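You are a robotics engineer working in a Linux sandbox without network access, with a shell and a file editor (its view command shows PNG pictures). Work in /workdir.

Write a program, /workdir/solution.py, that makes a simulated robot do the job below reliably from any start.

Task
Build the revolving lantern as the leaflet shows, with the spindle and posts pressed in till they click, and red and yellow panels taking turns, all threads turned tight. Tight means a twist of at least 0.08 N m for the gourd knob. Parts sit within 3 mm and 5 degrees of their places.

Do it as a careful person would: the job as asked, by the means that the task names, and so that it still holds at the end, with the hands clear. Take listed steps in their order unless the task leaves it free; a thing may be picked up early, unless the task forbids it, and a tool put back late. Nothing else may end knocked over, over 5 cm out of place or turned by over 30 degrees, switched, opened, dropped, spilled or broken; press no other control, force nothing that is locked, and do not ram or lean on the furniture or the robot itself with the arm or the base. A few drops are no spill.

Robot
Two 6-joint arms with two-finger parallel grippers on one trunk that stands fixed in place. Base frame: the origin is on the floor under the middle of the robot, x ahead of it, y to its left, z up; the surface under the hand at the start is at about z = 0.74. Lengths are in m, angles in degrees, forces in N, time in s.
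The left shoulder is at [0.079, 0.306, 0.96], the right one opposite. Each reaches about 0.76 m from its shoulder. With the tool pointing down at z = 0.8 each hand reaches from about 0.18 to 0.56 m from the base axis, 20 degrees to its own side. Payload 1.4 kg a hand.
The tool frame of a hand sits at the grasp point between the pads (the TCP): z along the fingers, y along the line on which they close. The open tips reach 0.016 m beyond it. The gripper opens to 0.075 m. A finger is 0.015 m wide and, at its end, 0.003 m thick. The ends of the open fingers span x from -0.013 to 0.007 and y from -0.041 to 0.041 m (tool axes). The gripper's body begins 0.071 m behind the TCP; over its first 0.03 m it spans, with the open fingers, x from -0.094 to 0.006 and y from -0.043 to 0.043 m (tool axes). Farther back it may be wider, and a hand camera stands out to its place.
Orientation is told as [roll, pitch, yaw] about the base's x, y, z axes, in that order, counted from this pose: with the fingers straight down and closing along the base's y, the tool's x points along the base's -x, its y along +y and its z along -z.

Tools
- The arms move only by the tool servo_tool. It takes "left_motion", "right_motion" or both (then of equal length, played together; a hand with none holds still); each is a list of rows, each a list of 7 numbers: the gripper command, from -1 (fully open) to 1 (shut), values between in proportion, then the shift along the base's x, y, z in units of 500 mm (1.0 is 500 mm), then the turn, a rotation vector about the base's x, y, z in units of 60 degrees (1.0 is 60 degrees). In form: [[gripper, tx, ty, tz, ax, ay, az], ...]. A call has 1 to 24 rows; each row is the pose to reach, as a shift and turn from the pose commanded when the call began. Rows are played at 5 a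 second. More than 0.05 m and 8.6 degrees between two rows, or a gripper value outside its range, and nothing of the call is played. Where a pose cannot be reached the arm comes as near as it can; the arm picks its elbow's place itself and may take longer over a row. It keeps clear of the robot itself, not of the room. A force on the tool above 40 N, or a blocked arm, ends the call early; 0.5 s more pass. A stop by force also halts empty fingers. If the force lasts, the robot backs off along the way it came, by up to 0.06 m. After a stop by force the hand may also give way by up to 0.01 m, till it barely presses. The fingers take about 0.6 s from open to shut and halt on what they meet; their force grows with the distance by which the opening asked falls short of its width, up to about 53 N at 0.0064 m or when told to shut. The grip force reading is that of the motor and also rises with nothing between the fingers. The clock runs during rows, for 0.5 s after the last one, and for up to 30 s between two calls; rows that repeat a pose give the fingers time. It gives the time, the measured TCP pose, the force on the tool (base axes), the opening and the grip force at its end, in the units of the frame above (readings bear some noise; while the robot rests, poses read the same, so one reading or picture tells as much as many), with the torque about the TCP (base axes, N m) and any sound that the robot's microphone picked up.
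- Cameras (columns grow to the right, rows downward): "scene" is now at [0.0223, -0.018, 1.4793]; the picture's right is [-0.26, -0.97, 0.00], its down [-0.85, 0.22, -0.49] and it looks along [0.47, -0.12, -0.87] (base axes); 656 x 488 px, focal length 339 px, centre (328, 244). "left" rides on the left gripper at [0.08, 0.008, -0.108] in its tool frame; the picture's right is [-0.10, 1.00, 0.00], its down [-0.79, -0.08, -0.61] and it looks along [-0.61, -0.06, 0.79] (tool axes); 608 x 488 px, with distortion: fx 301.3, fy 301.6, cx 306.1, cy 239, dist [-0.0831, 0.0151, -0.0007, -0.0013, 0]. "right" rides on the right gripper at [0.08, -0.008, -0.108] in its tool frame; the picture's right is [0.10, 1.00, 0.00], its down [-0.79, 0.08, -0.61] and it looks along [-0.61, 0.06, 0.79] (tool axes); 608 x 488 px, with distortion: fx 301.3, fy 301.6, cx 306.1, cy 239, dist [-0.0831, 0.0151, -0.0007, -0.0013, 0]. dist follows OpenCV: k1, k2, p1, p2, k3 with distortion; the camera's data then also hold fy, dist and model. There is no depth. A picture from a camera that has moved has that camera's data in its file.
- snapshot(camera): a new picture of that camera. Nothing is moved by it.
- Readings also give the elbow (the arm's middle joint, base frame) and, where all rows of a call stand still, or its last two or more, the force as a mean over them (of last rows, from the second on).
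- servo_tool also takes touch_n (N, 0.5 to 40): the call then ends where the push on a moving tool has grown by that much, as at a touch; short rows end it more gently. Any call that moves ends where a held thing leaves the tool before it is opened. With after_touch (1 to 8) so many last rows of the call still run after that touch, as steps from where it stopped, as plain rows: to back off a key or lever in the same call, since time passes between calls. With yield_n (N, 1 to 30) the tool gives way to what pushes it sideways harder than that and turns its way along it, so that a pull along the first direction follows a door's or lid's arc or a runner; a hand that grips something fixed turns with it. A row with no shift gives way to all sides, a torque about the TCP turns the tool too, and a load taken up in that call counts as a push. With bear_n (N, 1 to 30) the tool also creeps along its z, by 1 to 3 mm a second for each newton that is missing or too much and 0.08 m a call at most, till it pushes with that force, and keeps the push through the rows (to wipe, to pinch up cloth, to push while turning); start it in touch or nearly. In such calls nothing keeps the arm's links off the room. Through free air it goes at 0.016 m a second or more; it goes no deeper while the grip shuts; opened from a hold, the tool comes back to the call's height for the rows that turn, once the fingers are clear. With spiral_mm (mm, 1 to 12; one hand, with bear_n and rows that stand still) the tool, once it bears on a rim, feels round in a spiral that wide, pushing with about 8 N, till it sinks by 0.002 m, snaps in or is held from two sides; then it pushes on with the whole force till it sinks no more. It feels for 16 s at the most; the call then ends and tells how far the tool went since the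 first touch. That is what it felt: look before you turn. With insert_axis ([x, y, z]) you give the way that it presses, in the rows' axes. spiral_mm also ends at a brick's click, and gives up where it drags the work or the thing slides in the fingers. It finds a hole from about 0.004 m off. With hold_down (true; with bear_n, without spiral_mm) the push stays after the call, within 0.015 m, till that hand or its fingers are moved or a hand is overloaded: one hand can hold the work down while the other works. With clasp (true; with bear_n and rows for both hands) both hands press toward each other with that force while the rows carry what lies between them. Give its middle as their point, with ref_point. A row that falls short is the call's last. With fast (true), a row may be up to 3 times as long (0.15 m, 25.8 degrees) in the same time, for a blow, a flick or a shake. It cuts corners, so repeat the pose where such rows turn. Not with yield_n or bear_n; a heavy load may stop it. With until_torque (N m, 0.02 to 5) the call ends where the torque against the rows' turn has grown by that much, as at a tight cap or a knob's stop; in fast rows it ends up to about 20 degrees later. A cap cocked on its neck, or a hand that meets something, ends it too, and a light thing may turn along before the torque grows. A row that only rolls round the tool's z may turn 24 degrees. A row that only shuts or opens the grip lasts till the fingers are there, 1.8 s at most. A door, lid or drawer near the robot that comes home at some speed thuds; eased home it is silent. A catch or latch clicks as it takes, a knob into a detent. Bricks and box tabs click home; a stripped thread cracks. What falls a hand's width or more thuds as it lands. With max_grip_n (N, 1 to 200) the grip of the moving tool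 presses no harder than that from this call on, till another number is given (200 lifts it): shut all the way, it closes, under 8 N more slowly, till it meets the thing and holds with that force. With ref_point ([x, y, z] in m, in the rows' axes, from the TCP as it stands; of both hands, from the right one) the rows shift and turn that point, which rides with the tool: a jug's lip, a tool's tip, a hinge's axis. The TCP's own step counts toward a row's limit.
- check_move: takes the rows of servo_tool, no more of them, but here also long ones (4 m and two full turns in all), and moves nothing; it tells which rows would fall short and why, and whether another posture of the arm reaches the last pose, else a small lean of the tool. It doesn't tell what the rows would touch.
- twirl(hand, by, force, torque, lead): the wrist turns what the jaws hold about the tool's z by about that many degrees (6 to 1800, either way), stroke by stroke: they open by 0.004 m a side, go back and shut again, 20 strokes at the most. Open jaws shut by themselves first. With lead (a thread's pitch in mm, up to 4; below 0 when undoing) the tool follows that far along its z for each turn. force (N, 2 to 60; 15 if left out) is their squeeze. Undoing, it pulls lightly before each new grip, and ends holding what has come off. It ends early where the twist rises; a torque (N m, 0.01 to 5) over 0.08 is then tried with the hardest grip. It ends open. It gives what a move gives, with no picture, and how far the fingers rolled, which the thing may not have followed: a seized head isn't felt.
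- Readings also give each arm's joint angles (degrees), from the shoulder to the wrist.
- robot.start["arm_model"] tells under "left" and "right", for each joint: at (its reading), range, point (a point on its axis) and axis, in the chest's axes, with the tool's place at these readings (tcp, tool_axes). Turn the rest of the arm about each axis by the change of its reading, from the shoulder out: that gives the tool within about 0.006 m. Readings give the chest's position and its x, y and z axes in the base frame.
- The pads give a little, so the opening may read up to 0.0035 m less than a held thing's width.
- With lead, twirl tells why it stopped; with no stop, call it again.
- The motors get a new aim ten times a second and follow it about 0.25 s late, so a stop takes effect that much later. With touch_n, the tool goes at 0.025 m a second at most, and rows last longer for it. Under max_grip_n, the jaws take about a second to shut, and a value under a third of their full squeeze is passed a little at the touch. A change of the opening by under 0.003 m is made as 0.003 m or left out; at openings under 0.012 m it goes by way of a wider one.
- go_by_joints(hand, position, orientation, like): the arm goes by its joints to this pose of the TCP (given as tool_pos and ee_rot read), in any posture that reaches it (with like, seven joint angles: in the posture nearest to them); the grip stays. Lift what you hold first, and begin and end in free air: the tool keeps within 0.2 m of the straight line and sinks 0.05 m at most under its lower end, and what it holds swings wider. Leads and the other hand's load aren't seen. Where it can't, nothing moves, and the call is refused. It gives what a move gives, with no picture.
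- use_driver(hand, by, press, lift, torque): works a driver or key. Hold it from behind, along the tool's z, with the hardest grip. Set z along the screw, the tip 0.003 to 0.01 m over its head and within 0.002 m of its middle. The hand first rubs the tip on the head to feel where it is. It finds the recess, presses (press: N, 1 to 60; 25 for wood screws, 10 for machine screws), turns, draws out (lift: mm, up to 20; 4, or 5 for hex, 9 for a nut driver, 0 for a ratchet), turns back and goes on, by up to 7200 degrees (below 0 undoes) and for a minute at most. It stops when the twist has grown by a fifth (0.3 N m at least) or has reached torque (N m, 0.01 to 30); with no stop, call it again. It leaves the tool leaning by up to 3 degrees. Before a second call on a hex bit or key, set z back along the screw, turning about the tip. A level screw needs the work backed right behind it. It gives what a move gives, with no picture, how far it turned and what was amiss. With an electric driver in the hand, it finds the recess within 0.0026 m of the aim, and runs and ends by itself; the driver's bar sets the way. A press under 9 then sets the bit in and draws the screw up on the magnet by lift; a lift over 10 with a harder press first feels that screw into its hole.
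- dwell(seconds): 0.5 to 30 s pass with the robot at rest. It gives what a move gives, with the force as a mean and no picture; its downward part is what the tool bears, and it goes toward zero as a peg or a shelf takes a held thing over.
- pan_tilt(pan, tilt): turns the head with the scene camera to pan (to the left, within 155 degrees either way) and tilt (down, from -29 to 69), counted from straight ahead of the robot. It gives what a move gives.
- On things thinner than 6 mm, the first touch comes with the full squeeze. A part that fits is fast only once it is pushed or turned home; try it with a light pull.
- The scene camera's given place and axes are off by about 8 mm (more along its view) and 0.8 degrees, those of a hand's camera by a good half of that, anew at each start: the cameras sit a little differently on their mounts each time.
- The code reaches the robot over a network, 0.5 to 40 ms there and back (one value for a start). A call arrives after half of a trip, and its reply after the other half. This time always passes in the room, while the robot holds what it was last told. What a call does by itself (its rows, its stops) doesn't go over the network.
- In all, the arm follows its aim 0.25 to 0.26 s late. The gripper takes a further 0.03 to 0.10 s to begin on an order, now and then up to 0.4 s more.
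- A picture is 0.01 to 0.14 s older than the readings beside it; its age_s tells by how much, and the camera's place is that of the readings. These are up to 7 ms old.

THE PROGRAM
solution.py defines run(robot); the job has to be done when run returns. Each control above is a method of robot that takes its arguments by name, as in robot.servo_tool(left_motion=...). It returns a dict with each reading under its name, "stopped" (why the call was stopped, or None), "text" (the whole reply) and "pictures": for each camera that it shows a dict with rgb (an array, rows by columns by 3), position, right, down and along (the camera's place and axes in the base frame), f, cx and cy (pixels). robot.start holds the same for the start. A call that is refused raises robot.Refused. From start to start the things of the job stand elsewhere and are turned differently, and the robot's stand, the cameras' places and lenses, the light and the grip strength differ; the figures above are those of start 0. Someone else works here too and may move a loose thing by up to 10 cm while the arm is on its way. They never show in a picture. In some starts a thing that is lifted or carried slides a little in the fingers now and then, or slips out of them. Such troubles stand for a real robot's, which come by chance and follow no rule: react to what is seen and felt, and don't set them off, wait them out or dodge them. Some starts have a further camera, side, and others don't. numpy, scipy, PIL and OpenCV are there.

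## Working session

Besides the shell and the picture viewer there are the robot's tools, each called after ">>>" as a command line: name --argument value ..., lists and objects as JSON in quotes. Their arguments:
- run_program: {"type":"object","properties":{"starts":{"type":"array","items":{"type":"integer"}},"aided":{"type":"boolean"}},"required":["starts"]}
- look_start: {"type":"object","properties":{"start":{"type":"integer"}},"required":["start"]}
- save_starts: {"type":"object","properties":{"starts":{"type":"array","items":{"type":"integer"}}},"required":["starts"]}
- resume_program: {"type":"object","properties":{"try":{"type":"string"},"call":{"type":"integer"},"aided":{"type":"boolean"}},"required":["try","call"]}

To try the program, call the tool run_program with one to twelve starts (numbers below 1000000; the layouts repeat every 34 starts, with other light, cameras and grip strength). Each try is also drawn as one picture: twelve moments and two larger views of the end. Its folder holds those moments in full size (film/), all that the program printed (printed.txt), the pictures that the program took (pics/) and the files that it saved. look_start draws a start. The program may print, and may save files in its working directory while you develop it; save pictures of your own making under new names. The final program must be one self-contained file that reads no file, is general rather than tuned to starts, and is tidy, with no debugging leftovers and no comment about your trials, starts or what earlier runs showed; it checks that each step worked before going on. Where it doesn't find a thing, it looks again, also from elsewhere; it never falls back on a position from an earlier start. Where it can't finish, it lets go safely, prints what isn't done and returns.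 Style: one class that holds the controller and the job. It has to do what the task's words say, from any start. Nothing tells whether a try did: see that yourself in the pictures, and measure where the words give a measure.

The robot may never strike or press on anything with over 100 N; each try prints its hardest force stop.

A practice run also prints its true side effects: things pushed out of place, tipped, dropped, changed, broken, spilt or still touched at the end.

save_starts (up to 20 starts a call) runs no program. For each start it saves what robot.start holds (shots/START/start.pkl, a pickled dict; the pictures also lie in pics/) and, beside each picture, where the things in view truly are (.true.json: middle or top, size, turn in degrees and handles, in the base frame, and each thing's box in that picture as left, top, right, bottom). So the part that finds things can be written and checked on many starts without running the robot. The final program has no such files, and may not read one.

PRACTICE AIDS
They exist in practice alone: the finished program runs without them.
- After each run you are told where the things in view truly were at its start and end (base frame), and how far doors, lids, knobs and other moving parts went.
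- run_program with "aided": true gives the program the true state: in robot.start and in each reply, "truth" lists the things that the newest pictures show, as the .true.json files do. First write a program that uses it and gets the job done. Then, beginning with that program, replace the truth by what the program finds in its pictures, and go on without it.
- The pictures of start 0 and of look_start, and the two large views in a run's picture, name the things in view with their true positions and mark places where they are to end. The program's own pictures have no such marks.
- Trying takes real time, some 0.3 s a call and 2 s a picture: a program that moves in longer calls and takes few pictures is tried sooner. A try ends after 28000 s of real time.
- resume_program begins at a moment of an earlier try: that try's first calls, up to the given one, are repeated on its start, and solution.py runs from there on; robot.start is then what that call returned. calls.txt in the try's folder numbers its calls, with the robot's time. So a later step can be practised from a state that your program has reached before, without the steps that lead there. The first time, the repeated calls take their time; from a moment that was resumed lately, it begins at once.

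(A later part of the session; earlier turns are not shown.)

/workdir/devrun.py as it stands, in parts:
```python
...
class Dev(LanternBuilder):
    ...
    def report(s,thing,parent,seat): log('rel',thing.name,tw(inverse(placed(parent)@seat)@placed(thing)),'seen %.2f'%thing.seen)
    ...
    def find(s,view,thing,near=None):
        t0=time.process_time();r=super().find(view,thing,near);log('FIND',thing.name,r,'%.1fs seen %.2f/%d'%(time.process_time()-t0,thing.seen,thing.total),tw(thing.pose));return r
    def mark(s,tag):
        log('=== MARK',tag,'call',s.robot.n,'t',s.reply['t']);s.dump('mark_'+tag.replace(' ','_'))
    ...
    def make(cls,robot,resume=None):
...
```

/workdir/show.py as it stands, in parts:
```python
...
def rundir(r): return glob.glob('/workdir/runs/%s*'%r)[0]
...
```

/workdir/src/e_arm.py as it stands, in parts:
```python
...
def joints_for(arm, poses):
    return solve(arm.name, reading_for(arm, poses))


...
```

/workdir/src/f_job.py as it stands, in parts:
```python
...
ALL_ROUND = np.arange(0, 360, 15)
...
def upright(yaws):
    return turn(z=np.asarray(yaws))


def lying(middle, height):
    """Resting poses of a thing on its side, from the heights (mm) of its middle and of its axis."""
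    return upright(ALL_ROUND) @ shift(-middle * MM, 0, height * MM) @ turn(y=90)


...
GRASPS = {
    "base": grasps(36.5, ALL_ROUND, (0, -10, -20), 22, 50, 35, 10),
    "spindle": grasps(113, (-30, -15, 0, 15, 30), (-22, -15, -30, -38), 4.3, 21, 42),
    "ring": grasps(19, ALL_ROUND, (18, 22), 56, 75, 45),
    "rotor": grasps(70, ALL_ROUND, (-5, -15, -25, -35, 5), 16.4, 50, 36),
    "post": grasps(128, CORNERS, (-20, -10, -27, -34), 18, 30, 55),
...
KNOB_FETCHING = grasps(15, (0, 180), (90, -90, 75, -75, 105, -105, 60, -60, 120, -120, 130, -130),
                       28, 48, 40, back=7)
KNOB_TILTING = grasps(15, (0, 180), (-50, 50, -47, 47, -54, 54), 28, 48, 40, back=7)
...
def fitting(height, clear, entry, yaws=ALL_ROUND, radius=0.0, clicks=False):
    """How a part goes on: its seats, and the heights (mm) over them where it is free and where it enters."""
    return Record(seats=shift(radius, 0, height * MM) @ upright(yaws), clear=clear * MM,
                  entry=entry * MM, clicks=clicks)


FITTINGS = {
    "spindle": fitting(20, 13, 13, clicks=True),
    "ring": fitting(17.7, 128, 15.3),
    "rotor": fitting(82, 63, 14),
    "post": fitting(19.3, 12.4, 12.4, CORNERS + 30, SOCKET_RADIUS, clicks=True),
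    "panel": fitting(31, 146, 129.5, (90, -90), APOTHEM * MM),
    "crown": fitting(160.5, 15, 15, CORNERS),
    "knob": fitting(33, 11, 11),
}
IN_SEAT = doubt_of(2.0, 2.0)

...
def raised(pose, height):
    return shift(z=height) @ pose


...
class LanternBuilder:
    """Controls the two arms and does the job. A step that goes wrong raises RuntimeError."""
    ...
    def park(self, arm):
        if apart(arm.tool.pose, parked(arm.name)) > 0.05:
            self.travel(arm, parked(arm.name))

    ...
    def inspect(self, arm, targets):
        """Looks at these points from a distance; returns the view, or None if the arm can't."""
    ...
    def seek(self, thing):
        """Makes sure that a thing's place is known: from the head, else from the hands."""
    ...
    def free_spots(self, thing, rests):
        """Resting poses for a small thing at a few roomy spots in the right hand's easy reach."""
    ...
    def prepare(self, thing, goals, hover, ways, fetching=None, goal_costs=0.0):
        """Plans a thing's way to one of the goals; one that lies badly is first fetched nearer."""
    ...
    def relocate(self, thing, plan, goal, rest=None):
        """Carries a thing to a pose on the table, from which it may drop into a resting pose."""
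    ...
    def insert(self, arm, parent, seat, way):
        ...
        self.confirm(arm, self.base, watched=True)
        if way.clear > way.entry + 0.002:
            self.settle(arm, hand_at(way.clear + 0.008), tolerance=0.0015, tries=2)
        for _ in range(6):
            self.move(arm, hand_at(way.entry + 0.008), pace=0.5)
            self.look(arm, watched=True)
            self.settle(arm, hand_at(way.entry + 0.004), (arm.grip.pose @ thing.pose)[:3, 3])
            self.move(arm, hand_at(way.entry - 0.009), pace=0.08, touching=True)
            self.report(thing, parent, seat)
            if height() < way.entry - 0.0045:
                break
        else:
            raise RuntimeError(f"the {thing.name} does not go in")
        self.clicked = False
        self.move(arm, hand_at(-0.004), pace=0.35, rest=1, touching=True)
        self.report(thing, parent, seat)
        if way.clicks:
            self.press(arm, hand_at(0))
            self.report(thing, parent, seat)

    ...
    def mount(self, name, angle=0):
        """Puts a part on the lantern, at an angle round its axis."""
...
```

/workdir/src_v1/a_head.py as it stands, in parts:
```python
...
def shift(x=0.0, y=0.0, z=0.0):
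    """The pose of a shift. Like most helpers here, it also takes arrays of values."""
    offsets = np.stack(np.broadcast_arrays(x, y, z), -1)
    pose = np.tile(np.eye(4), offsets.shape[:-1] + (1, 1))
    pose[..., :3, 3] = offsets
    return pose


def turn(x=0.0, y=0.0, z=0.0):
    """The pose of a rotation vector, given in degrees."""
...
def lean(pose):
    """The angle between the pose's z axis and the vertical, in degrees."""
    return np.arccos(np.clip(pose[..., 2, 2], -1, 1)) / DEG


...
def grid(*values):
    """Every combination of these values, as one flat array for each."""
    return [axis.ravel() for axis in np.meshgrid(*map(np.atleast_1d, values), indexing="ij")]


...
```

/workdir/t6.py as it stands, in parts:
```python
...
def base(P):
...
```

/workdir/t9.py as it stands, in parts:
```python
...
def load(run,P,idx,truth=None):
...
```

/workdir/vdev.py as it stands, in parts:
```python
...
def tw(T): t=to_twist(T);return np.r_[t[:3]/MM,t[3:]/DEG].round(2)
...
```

```bash
cd /workdir && grep "^  #\|^rel\|MARK" runs/013*/log.txt | cut -c1-170 | sed -n '1,200p' | awk 'NR<=26 || NR>=72'; python show.py 013 "[69,95,121,134]" "cols=3"
```

```text
  #25 t39.6  r 7rows g75 d[-172.6  -58.9  107. ] r[ 16.7 -31.3 -17.5] -> [ 133.1 -129.9  928.3] F[0.1, -0.4, 0.2] M[0.01, 0.02, 0.03] w74.4  
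  #26 t43.7  l 18rows g21 d[ 254.5 -431.5  -98.7] r[  1.9 -11.9 -44.7] -> [464.6  94.2 910.3] F[-1.9, 0.3, 0.6] M[-0.01, 0.01, -0.01] w20.8  
  #28 t44.8  l 1rows g21 d[ -3.4   8.7 -11. ] r[ 0.8 -0.7  1. ] -> [461.2 103.9 893.2] F[-1.8, 0.9, -0.7] M[-0.09, -0.01, -0.06] w20.8  
  #29 t45.5  l 1rows g21 d[1.1 0.  4.5] r[-0.1 -0.5  0.1] -> [462.  103.6 897.5] F[0.3, -0.6, -0.6] M[-0.03, 0.01, 0.02] w20.8  
  #30 t46.5  l 2rows g21 d[  1.2  -0.1 -32.1] r[-0.1 -0.2 -0.1] -> [465.1 102.7 871.9] F[1.0, -1.0, 0.7] M[-0.03, 0.03, 0.0] w20.8  
  #32 t47.4  l 1rows g21 d[-2.1  1.1 -7.8] r[0.3 1.  0. ] -> [463.  104.9 864.3] F[0.1, 0.5, 0.7] M[0.01, -0.02, -0.03] w20.8  
  #33 t48.3  l 1rows g0 d[0. 0. 0.] r[0. 0. 0.] -> [463.1 104.8 864. ] F[-0.3, -0.3, 0.5] M[-0.01, 0.02, 0.0] w3.2  
  #34 t49.4  l 3rows g0 d[-0.4  0.4 30.2] r[-0.   0.1  0.1] -> [461.8 104.5 888.1] F[4.6, -1.1, -0.1] M[0.01, 0.05, -0.02] w3.2  
  #35 t52.2  l 11rows g0 d[-161.5 -179.7   21.8] r[  1.7  -1.  -62.8] -> [302.6 -75.1 915.8] F[0.2, -0.9, -0.5] M[-0.01, -0.04, 0.02] w3.2  
  #38 t53.2  l 1rows g0 d[-3.  -4.9 -8.2] r[-0.8 -0.1 -0.7] -> [301. -79. 908.] F[1.4, -3.1, 0.7] M[0.04, -0.02, 0.03] w3.2  
  #41 t54.3  l 1rows g0 d[-3.5 -1.4 -5.8] r[-0.1  0.  -0.4] -> [296.4 -80.3 901.8] F[-0.3, -0.2, -0.2] M[0.02, -0.03, -0.04] w3.2  
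  #42 t55.0  l 1rows g0 d[ 0.5 -0.2 -0.1] r[-0.1  0.   0. ] -> [296.3 -80.4 900.6] F[-1.1, 2.8, -1.6] M[-0.02, -0.01, 0.0] w3.2  
  #43 t55.7  l 1rows g0 d[ 0.6 -0.1  0.9] r[-0.3 -0.1  0. ] -> [297.2 -81.2 901.1] F[-0.1, -0.3, -0.1] M[0.01, 0.0, 0.0] w3.2  
  #44 t56.4  l 1rows g0 d[-0.1  0.5  0.5] r[ 0.  -0.1  0. ] -> [297.3 -81.1 901.1] F[0.8, -0.8, -0.3] M[0.03, 0.0, -0.04] w3.2  
  #45 t57.7  l 4rows g0 d[ -0.2   0.1 -12.7] r[ 0.  -0.1  0. ] -> [297.  -80.5 889.5] F[-1.0, 2.3, 0.6] M[0.07, 0.09, -0.02] w3.2  
rel spindle [ 0.15  0.82  5.06  0.28 -0.27  0.07] seen 0.84
  #46 t58.7  l 2rows g0 d[ 0.  -0.2 -8.1] r[0. 0. 0.] -> [297.1 -80.3 883.5] F[0.4, 0.5, 1.3] M[0.09, 0.02, -0.01] w3.2  
rel spindle [ 0.07  1.05 -0.88  0.28 -0.37  0.07] seen 0.84
  #47 t60.2  l 5rows g0 d[-21.5  35.2 -39.9] r[9.4 5.7 0.1] -> [295.2 -79.1 880.5] F[-1.1, 1.9, 11.4] M[-0.04, -0.02, -0.03] w3.2  
  #48 t61.1  l 2rows g0 d[ -7.9  12.9 -15.2] r[3.1 1.9 0. ] -> [294.6 -77.8 878.7] F[1.0, -0.2, 15.7] M[0.15, 0.14, -0.05] w3.2  {'heard': 'snap'}
  #49 t62.4  l 4rows g0 d[ 29.4 -48.   59.1] r[-12.6  -7.6  -0.1] -> [297.2 -80.2 882.7] F[1.2, -1.0, -1.8] M[-0.02, -0.01, 0.02] w3.2  
rel spindle [-0.17  0.9  -1.64  0.16 -0.28 -0.26] seen 0.84
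  #50 t63.4  l 1rows g21 d[0. 0. 0.] r[0. 0. 0.] -> [296.8 -80.4 882.5] F[1.1, -0.4, -0.2] M[-0.02, -0.01, -0.04] w21.2  
  #51 t64.3  l 2rows g21 d[-0.2  1.9 40.7] r[-0.2 -0.3 -0.2] -> [295.6 -79.7 920.6] F[0.1, -0.5, -1.1] M[-0.04, -0.01, -0.04] w21.2  
rel spindle [ 0.1   0.11 -2.06  0.08  0.07 -0.13] seen 0.75
=== MARK spindle call 53 t 64.3
  #108 t122.9  l 1rows g30 d[-0.7 -1.9 -2.7] r[-0.   0.3 -0. ] -> [463.8 146.5 926.8] F[-5.7, 2.0, 0.2] M[-0.02, -0.09, -0.01] w30.4  
  #109 t123.9  l 2rows g30 d[  1.4  -0.2 -45. ] r[ 0.1 -0.2  0.1] -> [465.6 144.2 882.6] F[1.6, -0.8, 1.5] M[0.02, 0.05, -0.03] w30.4  
  #111 t124.8  l 1rows g30 d[-2.3  2.3 -3.2] r[-0.  -0.1  1.4] -> [461.4 145.9 874.8] F[5.7, -1.5, -0.2] M[-0.01, 0.07, -0.01] w30.4  
  #112 t125.5  l 1rows g30 d[1.5 0.8 3.6] r[-0.  -0.4  0.1] -> [461.7 147.2 876.5] F[-0.3, 0.4, 0.5] M[-0.03, -0.01, 0.04] w30.4  
  #113 t126.2  l 1rows g30 d[ 1.2 -0.2  2.2] r[-0.1 -0.6  0. ] -> [463.9 146.6 879.3] F[1.4, 0.0, -0.1] M[0.02, 0.01, 0.01] w30.4  
  #114 t127.2  l 1rows g0 d[0. 0. 0.] r[0. 0. 0.] -> [463.7 146.5 879.8] F[0.9, -0.4, 0.0] M[-0.03, -0.03, -0.03] w17.2  
  #115 t128.3  l 3rows g0 d[-0.5  0.4 30.8] r[-0.  -0.   0.4] -> [462.8 147.4 909.1] F[-0.2, -0.5, -1.0] M[-0.05, 0.01, 0.01] w17.2  
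  #116 t130.0  l 6rows g0 d[ -96.8 -167.6   17.7] r[-2.2  1.2  9.8] -> [366.1 -19.7 931.5] F[0.5, 1.1, 0.4] M[-0.01, 0.07, -0.06] w17.2  
  #119 t131.1  l 1rows g0 d[  2.3   0.8 -12.4] r[-0.2  0.3  0. ] -> [368.2 -20.8 923.4] F[2.9, -4.2, 1.4] M[0.08, 0.07, -0.01] w17.2  
  #122 t132.2  l 1rows g0 d[-0.4  1.  -9.6] r[0.3 0.5 0.1] -> [367.9 -18.7 911.9] F[0.5, -1.1, 0.7] M[0.01, 0.06, 0.01] w17.2  
  #123 t132.9  l 1rows g0 d[-0.  -0.6  0.5] r[-0.2  0.   0. ] -> [368.  -19.3 910.7] F[-3.1, 2.6, -0.6] M[-0.03, 0.0, 0.05] w17.2  
  #124 t133.6  l 1rows g0 d[-0.1 -0.2  1.4] r[-0.1 -0.  -0.2] -> [368.4 -18.6 911.1] F[-0.2, 1.6, -1.7] M[-0.04, 0.0, 0.01] w17.2  
  #125 t134.3  l 1rows g0 d[-0.4 -0.7  1.1] r[-0.1 -0.  -0.2] -> [368.5 -19.5 913.3] F[-0.8, 0.8, -0.4] M[-0.03, -0.05, 0.04] w17.2  
  #126 t135.7  l 4rows g0 d[ -0.4  -0.3 -13.7] r[-0.1  0.   0.1] -> [367.9 -19.2 901.3] F[-0.3, 0.4, 0.7] M[0.04, 0.02, 0.01] w17.2  
rel post 1 [ 0.29  0.06  5.39 -0.23 -0.07 -0.14] seen 0.74
  #127 t136.6  l 2rows g0 d[ 0.  -0.2 -7.4] r[-0.  0. -0.] -> [368.2 -19.3 896. ] F[0.2, -0.3, 2.6] M[0.08, 0.06, 0.01] w17.2  
rel post 1 [ 0.55  0.03  0.12 -0.23 -0.07 -0.14] seen 0.74
  #128 t138.1  l 5rows g0 d[-25.   26.3 -36.8] r[ 7.4  7.  -0. ] -> [366.4 -18.9 894. ] F[0.6, -1.7, 13.0] M[0.02, 0.03, 0.01] w17.2  
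  #129 t139.0  l 2rows g0 d[ -9.1   9.6 -13.8] r[ 2.5  2.3 -0. ] -> [364.9 -18.3 891.5] F[-1.0, 1.9, 16.4] M[0.01, -0.03, -0.02] w17.2  {'heard': 'snap'}
  #130 t140.2  l 3rows g0 d[ 34.1 -35.8  54.7] r[-9.8 -9.3  0. ] -> [367.2 -18.6 895. ] F[-1.8, 1.8, -1.4] M[-0.03, -0.11, -0.04] w17.2  
rel post 1 [-0.3   0.94 -0.87 -0.23 -0.06 -0.24] seen 0.74
  #131 t141.1  l 1rows g30 d[0. 0. 0.] r[0. 0. 0.] -> [367.1 -19.1 895.4] F[-1.2, 0.2, -0.9] M[0.03, -0.01, 0.01] w30.4  
  #132 t142.0  l 2rows g30 d[-1.2  2.3 54.8] r[-0.1 -0.2 -0.3] -> [366.9 -16.2 947.9] F[-1.0, 0.8, -2.2] M[-0.01, -0.03, 0.01] w30.4  
rel post 1 [ 0.13 -0.1  -0.86 -0.21 -0.08 -0.08] seen 0.70
=== MARK post 1 call 134 t 142.0
```

View /workdir/v/m.png

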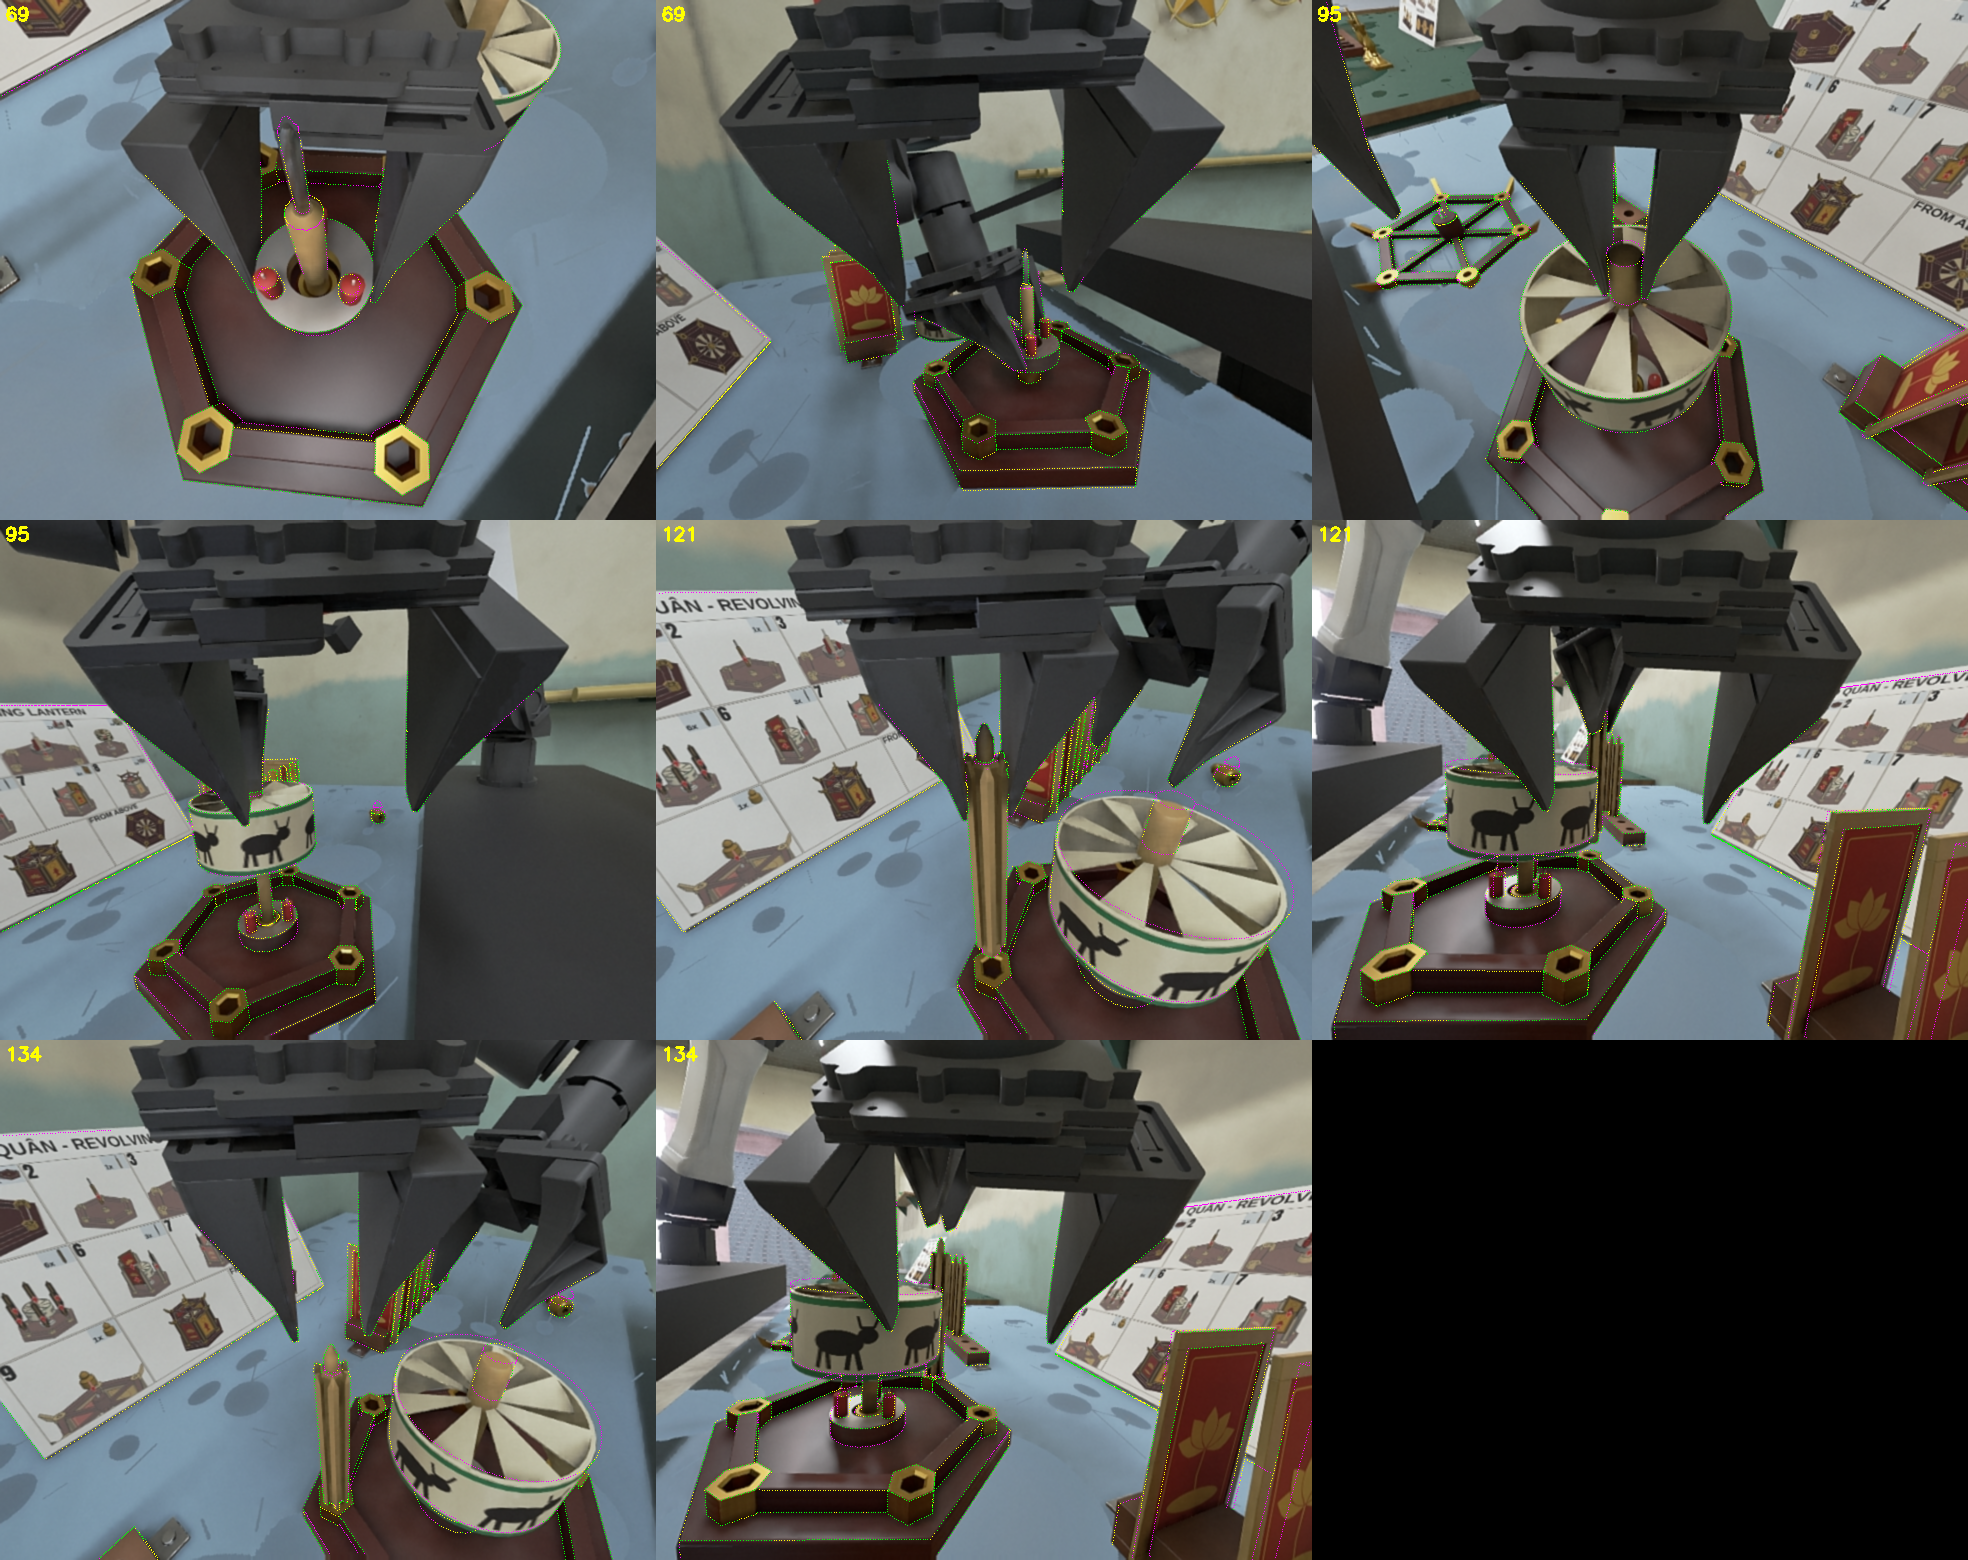

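```bash
cd /workdir && python - <<'E'
s=open('src/f_job.py').read()
old=s[s.index('FITTINGS = {'):s.index('IN_SEAT')]
new='''FITTINGS = {
    "spindle": fitting(18.3, 14.7, 14.7, clicks=True),
    "ring": fitting(18, 126, 15),
    "rotor": fitting(77.7, 66, 18),
    "post": fitting(18.5, 13.2, 13.2, CORNERS + 30, SOCKET_RADIUS, clicks=True),
    "panel": fitting(31, 135, 128.7, (90, -90), APOTHEM * MM),
    "crown": fitting(159.7, 15, 15, CORNERS),
    "knob": fitting(33, 11, 11),
}
'''
s=s.replace(old,new)
s=s.replace('''        self.report(thing, parent, seat)
        thing.pose = seat
''','''        self.report(thing, parent, seat)
        if way.clicks:
            thing.pose = seat
''')
open('src/f_job.py','w').write(s)
E
cat > solution.py <<'E'
exec(open('/workdir/devrun.py').read())
@guarded
def run(robot):
    b=Dev.make(robot,'013*/mark_post_1_*.pkl');K=b.kit
    K['rotor'].pose[2,3]=.0777;K['spindle'].pose[2,3]=.0183;K['post 1'].pose[2,3]=.0185
    for k in range(1,6):
        b.mount('post %d'%(k+1),60*k);b.mark('post %d'%(k+1))
    b.mount('panel 1',30);b.mark('panel 1')
E
```

```text
(no output)
```

>>> resume_program --try "013_start5" --call 134 --aided true

```text
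start 5: the program ran to its end; ended at 297 s after 161 calls; force stops 0; side effects: none; picture: runs/014_start5/film.png
truly, at the start (base frame, m): lantern base middle [0.36, -0.05, 0.756], turned -90.0 degrees; candle ring middle [0.35, -0.508, 0.756], turned 12.0 degrees; paper rotor middle [0.349, -0.254, 0.778], turned 176.0 degrees; red lantern panel middle [0.46, -0.222, 0.81], turned 0.0 degrees; yellow lantern panel middle [0.46, -0.306, 0.81], turned 0.0 degrees; red lantern panel middle [0.46, -0.26, 0.81], turned 0.0 degrees; yellow lantern panel middle [0.46, -0.348, 0.81], turned 0.0 degrees; red lantern panel middle [0.46, -0.386, 0.81], turned 0.0 degrees; yellow lantern panel middle [0.46, -0.428, 0.81], turned 0.0 degrees; lantern crown middle [0.275, 0.251, 0.762], turned -101.0 degrees; lantern spindle middle [0.465, 0.11, 0.806], turned -90.0 degrees; grooved post middle [0.465, 0.35, 0.824], turned -90.0 degrees; grooved post middle [0.465, 0.31, 0.824], turned -90.0 degrees; grooved post middle [0.465, 0.27, 0.824], turned -90.0 degrees; grooved post middle [0.465, 0.23, 0.824], turned -90.0 degrees; grooved post middle [0.465, 0.19, 0.824], turned -90.0 degrees
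truly, at the end (base frame, m): lantern base middle [0.304, -0.069, 0.756], turned -78.0 degrees; candle ring middle [0.304, -0.068, 0.775], turned 42.0 degrees; paper rotor middle [0.305, -0.069, 0.857], turned 129.0 degrees; red lantern panel middle [0.33, 0.005, 0.835], turned -18.0 degrees; yellow lantern panel middle [0.46, -0.306, 0.81], turned 0.0 degrees; red lantern panel middle [0.46, -0.26, 0.81], turned 0.0 degrees; yellow lantern panel middle [0.46, -0.348, 0.81], turned 0.0 degrees; red lantern panel middle [0.46, -0.386, 0.81], turned 0.0 degrees; yellow lantern panel middle [0.46, -0.428, 0.81], turned 0.0 degrees; lantern crown middle [0.275, 0.251, 0.762], turned -101.0 degrees; lantern spindle middle [0.304, -0.069, 0.822], turned -154.0 degrees; grooved post middle [0.39, -0.097, 0.837], turned -138.0 degrees; grooved post middle [0.323, -0.157, 0.837], turned -80.0 degrees; grooved post middle [0.237, -0.129, 0.837], turned -79.0 degrees; grooved post middle [0.219, -0.041, 0.837], turned -79.0 degrees; grooved post middle [0.286, 0.019, 0.837], turned -78.0 degrees
```

```bash
cd /workdir; grep -v "^  #" runs/014*/log.txt | cut -c1-130 | grep -v LOOK; grep -c snap runs/014*/log.txt
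```

```text
PLAN post 2 1 0.0s cost 0.7 left [467.   211.43 872.84 -10.35 -18.17 -58.75] [290.    38.59 885.42  -8.28 -18.86 -46.91]
rel post 2 [-0.18  0.12  7.46  0.04  0.21  0.1 ] seen 0.61
rel post 2 [ 0.09 -0.4   0.09 -0.04  0.15  0.2 ] seen 0.61
rel post 2 [-1.32 -0.11 -0.59  0.18  0.19 -0.16] seen 0.61
rel post 2 [-0.04 -0.35 -0.22  0.07 -0.03 -0.32] seen 0.65
=== MARK post 2 call 162 t 164.4
PLAN post 3 1 0.0s cost 0.8 left [466.35 251.59 872.83 -10.34 -18.18 -58.67] [223.54 -21.88 885.43  -8.34 -18.84 -47.17]
rel post 3 [-1.1   0.81  4.85  0.05 -0.13 -0.04] seen 0.51
rel post 3 [-0.6   0.28  1.06  0.05 -0.12 -0.03] seen 0.51
rel post 3 [-0.13  0.61  0.09  0.18 -0.15  0.01] seen 0.51
rel post 3 [-0.02  0.47 -0.34  0.11  0.09  0.12] seen 0.57
=== MARK post 3 call 191 t 191.1
PLAN post 4 1 0.0s cost 0.8 left [467.23 290.84 872.83 -10.38 -18.17 -58.94] [ 242.98 -110.48  885.46   -8.36  -18.83  -47.3 ]
rel post 4 [-0.66 -0.    3.38 -0.26  0.02 -0.13] seen 0.67
rel post 4 [-0.4  -0.46  0.48 -0.31  0.1  -0.16] seen 0.67
rel post 4 [-0.71 -1.25 -0.07 -0.66 -0.11 -0.28] seen 0.67
rel post 4 [ 0.64 -1.16 -0.21 -0.59 -0.42  0.23] seen 0.74
=== MARK post 4 call 220 t 224.9
PLAN post 5 1 0.0s cost 1.9 left [466.27 331.12 872.84 -10.34 -18.19 -58.79] [ 329.48 -136.71  885.54   -8.36  -18.85  -47.2 ]
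rel post 5 [ 0.44 -0.23  3.82 -0.01  0.16 -0.12] seen 0.76
rel post 5 [-0.02 -0.58  0.18 -0.32  0.09 -0.17] seen 0.76
rel post 5 [-0.12  0.85 -0.85  0.03  0.1  -0.39] seen 0.76
rel post 5 [ 0.29 -0.72 -0.1  -0.41 -0.31  0.02] seen 0.74
=== MARK post 5 call 245 t 249.9
PLAN post 6 1 0.0s cost 0.0 left [466.93 368.61 872.85  -0.01 -20.03  -0.14] [396.75 -76.66 885.53  -8.35 -18.87 -46.99]
rel post 6 [ 0.64 -0.61  4.87 -0.22 -0.07 -0.04] seen 0.70
rel post 6 [ 1.13 -0.45  0.27 -0.31 -0.18  0.02] seen 0.70
rel post 6 [ 1.   -0.19 -0.95  0.16 -0.17 -0.01] seen 0.70
rel post 6 [-0.28 -0.18 -0.54  0.25  0.55 -0.41] seen 0.74
=== MARK post 6 call 272 t 274.9
PLAN panel 1 1 0.0s cost 5.0 right [ 466.95 -202.32  858.46    0.51  -40.      1.19] [332.67  24.31 881.46  -6.16 -39.7  -16.71]
rel panel 1 [  0.09  -0.01 119.06   0.13  -0.15   0.25] seen 0.93
rel panel 1 [ 2.24  1.7   1.32  0.57 -0.4   0.16] seen 0.93
rel panel 1 [ 0.61  0.03  0.84 -0.02  0.03 -0.2 ] seen 0.77
=== MARK panel 1 call 295 t 297.3
5
```

```bash
cd /workdir && python - <<'E'
s=open('src/f_job.py').read()
s=s.replace('"panel": fitting(31, 135, 128.7,','"panel": fitting(31.8, 134, 128,')
s+='''
    def stand_knob(self):
        """Sets the knob up on the table, so that it can be taken from above."""
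        knob = self.kit["knob"]
        self.seek(knob)
        self.park(self.arms["left"])
        view = self.inspect(self.arms["right"], knob.pose[None, :3, 3])
        if view is not None and not self.find(view, knob, knob.pose):
            raise RuntimeError("the knob has been moved")
        if lean(knob.pose) > 45:
            tilt, yaw = grid((-11, -5, 0, 5, 11), ALL_ROUND)
            goals = self.free_spots(knob, shift(z=0.002) @ upright(yaw) @ turn(y=tilt))
            plan = self.prepare(knob, goals, 0.03, KNOB_TILTING, KNOB_FETCHING, np.tile(abs(tilt) / 6, 3))
            self.relocate(knob, plan, goals[plan.goal], shift(*goals[plan.goal][:2, 3], TABLE))
'''
open('src/f_job.py','w').write(s)
E
cat > solution.py <<'E'
exec(open('/workdir/devrun.py').read())
@guarded
def run(robot):
    b=Dev.make(robot,'014*/mark_panel_1_*.pkl');K=b.kit
    for n,a in ((2,150),(5,270),(3,90),(4,210),(6,330)):
        b.mount('panel %d'%n,a);b.mark('panel %d'%n)
    b.mount('crown');b.mark('crown')
    b.stand_knob();b.mark('stood')
E
cat > t22.py <<'E'
from show import *
d=pickle.load(open(glob.glob(rundir('014')+'/mark_panel_1*')[0],'rb'));b=LanternBuilder.__new__(LanternBuilder);vars(b).update(d['state']);K=b.kit
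for n,a in ((2,150),(5,270),(3,90),(4,210),(6,330)):
    t=K['panel %d'%n];way=FITTINGS['panel'];G=b.base.pose@turn(z=a)@way.seats
    p=b.plan(t,G,way.clear+.018,GRASPS['panel']);print(n,p.cost,p.arm.name,tw(G[p.goal]@p.grasp@FINGERS_DOWN),joints_for(p.arm,raised(G[p.goal],.15)@p.grasp).round())
way=FITTINGS['crown'];G=b.base.pose@way.seats
p=b.plan(K['crown'],G,way.clear+.018,GRASPS['crown']);print(p.cost,p.arm.name,tw(G[p.goal]@p.grasp@FINGERS_DOWN))
knob=K['knob'];knob.pose=shift(.268,-.42,TABLE)@turn(z=-54)@lying(16,14)[0]
tilt, yaw = grid((-11, -5, 0, 5, 11), ALL_ROUND)
goals = b.free_spots(knob, shift(z=0.002) @ upright(yaw) @ turn(y=tilt))
t0=time.time();p=b.plan(knob,goals,.03,KNOB_TILTING,np.tile(abs(tilt)/6,3));print(p.cost,time.time()-t0)
if p.cost<99: print(tw(knob.pose@p.grasp@FINGERS_DOWN),tw(goals[p.goal]),tw(goals[p.goal]@p.grasp@FINGERS_DOWN))
E
python t22.py
```

```text
2 2.115864287982948 right [237.   -73.5  883.26  22.22 -17.87 100.57] [ 43.  -5.  97.  77.  67. -57.]
5 1.3119193677917131 right [ 362.15 -113.25  883.35    9.16  -23.83   41.71] [ 27.   5.  88.  65.  82. -14.]
3 1.2928611164045838 right [257.13   1.84 883.16   9.16 -23.83  41.71] [55.  5. 88. 65. 94. 12.]
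4 2.139045596514169 right [ 285.28 -126.41  883.35   -3.92  -24.83  -17.32] [ 39.  -5.  97.  77. 110.  54.]
6 4.60273836041129 right [389.06 -39.55 882.37  35.49 -28.54  97.72] [ 25.  25.  66.  81.  49. -72.]
0.6710132292890658 left [310.92 -52.31 927.55  -2.92  -9.77 -32.53]
5.194131004751622 0.05869722366333008
[ 268.5  -420.69  761.85   20.23   39.71  -51.37] [ 240. -540.  742.   -0.   -0.  -90.] [ 240.   -532.15  758.85  -36.72  -36.72  -84.46]
```

```bash
cd /workdir && ls && cat solution.py && cat devrun.py && wc -l src/*.py
```

```text
__pycache__
cal.pkl
dev.py
devrun.py
finger.pkl
finger2.pkl
k1.py
kin.py
lm.py
mont.py
mounts.pkl
parts.pkl
pics
runs
shots
show.py
solution.py
src
src_old
src_v1
start0
t1.py
t10.py
t11.py
t12.py
t13.py
t14.py
t15.py
t16.py
t17.py
t18.py
t19.py
t2.py
t20.py
t21.py
t22.py
t3.py
t4.py
t5.py
t6.py
t7.py
t8.py
t9.py
v
vdev.py
zoom.py
exec(open('/workdir/devrun.py').read())
@guarded
def run(robot):
    b=Dev.make(robot,'014*/mark_panel_1_*.pkl');K=b.kit
    for n,a in ((2,150),(5,270),(3,90),(4,210),(6,330)):
        b.mount('panel %d'%n,a);b.mark('panel %d'%n)
    b.mount('crown');b.mark('crown')
    b.stand_knob();b.mark('stood')
"""Development wrapper: logs calls and looks, keeps checkpoints."""
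exec(open('/workdir/vdev.py').read())
import traceback
LOG=open('log.txt','w')
def log(*a):
    print(*a,file=LOG);LOG.flush()
class Proxy:
    def __init__(s,robot): s._r=robot;s.start=robot.start;s.Refused=robot.Refused;s.n=0;s.truth=robot.start.get('truth');s.pics=[]
    def __getattr__(s,name):
        def call(**k):
            s.n+=1
            try: r=getattr(s._r,name)(**k)
            except s.Refused as e:
                log('#%d'%s.n,name,'REFUSED',e);raise
            if name=='snapshot': s.truth=r.get('truth');s.pics=s.pics[-1:]+[r['pictures'][k['camera']]];return r
            if name=='check_move': return r
            hs=[h for h in SIDE if h+'_motion' in k or k.get('hand')==h];o=''
            for h in hs:
                rows=k.get(h+'_motion')
                if rows: o+=' %s %drows g%.0f d%s r%s'%(h[0],len(rows),(1-rows[-1][0])*37.5,(np.array(rows[-1][1:4])*500).round(1),(np.array(rows[-1][4:])*60).round(1))
                o+=' -> %s F%s M%s w%.1f'%((np.array(r[h+'_tool_pos'])*1000).round(1),r[h+'_ft_force'],r[h+'_moment'],r[h+'_gripper_width']*1000)
            ex={a:b for a,b in r.items() if not a.startswith(('left_','right_','chest','head')) and a not in('t','text','truth','pictures') and 'allow' not in a and b is not None}
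            log('  #%d t%.1f %s%s'%(s.n,r.get('t',0),'' if name=='servo_tool' else name,o),{a:b for a,b in k.items() if 'motion' not in a} or '',ex or '')
            return r
        return call
class Dev(LanternBuilder):
    def dump(s,tag,view=None):
        st={k:v for k,v in vars(s).items() if k not in('robot','reply')}
        views=view if isinstance(view,list) else [view] if view else []
        pickle.dump(dict(state=st,pics=s.robot.pics[-len(views):] if views else [],truth=s.robot.truth,eyes=[v.eye for v in views],n=s.robot.n),open('%s_%03d.pkl'%(tag,s.robot.n),'wb'))
    def look(s,arm,*a,**k):
        t0=time.process_time();T=arm.tool.pose.copy();G=arm.grip.pose.copy();B={n:placed(t) for n,t in s.kit.items()}
        for t in s.kit.values(): t.total=0
        pre=pickle.dumps({k:v for k,v in vars(s).items() if k not in('robot','reply')});v=super().look(arm,*a,**k)
        pickle.dump(dict(state=pre,hand=arm.name,loose=[t.name for t in a],k=k),open('pre_%03d.pkl'%s.robot.n,'wb'))
        log('LOOK #%d %s %.2fs tool%s'%(s.robot.n,arm.name,time.process_time()-t0,tw(inverse(T)@arm.tool.pose)),'grip%s'%tw(inverse(G)@arm.grip.pose) if arm.load else '',
            'all %.2f'%(sum(t.count for t in s.kit.values() if t.total)/max(1,sum(t.total for t in s.kit.values()))),
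            ' '.join('%s:%.2f/%d%s'%(n.replace(' ',''),t.seen,t.total,'(%.1f)'%(1000*np.linalg.norm(placed(t)[:3,3]-B[n][:3,3]))) for n,t in s.kit.items() if t.total>10 and(t.parent is None or t is arm.load or any(t is x for x in a))))
        s.dump('post',v)
        return v
    def report(s,thing,parent,seat): log('rel',thing.name,tw(inverse(placed(parent)@seat)@placed(thing)),'seen %.2f'%thing.seen)
    def plans(s,thing,starts,*a,**k):
        t0=time.process_time();r=super().plans(thing,starts,*a,**k);p=min(r,key=lambda p:p.cost)
        log('PLAN',thing.name,len(starts),'%.1fs cost %.1f'%(time.process_time()-t0,p.cost),*((p.arm.name,tw(placed(thing)@p.grasp@FINGERS_DOWN),tw(a[0][p.goal]@p.grasp@FINGERS_DOWN)) if p.cost<1e9 else ()));return r
    def find(s,view,thing,near=None):
        t0=time.process_time();r=super().find(view,thing,near);log('FIND',thing.name,r,'%.1fs seen %.2f/%d'%(time.process_time()-t0,thing.seen,thing.total),tw(thing.pose));return r
    def mark(s,tag):
        log('=== MARK',tag,'call',s.robot.n,'t',s.reply['t']);s.dump('mark_'+tag.replace(' ','_'))
    @classmethod
    def make(cls,robot,resume=None):
        p=Proxy(robot)
        if resume is None: return cls(p)
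        s=cls.__new__(cls);d=pickle.load(open(glob.glob('/workdir/runs/'+resume)[0],'rb'));vars(s).update(d['state']);s.robot=p;p.n=d['n']
        for t in s.kit.values():
            t.hulls=KINDS[t.kind][1]
            if t.kind!='panel': t.solids=KINDS[t.kind][0]()
        if 't' in robot.start: s.note(robot.start)
        return s
def guarded(f):
    def run(robot):
        try: f(robot)
        except Exception:
            log(traceback.format_exc());print(traceback.format_exc()[-200:])
    return run
  111 src/a_head.py
  432 src/c_vision.py
  130 src/d_parts.py
  281 src/e_arm.py
  580 src/f_job.py
 1534 total
```

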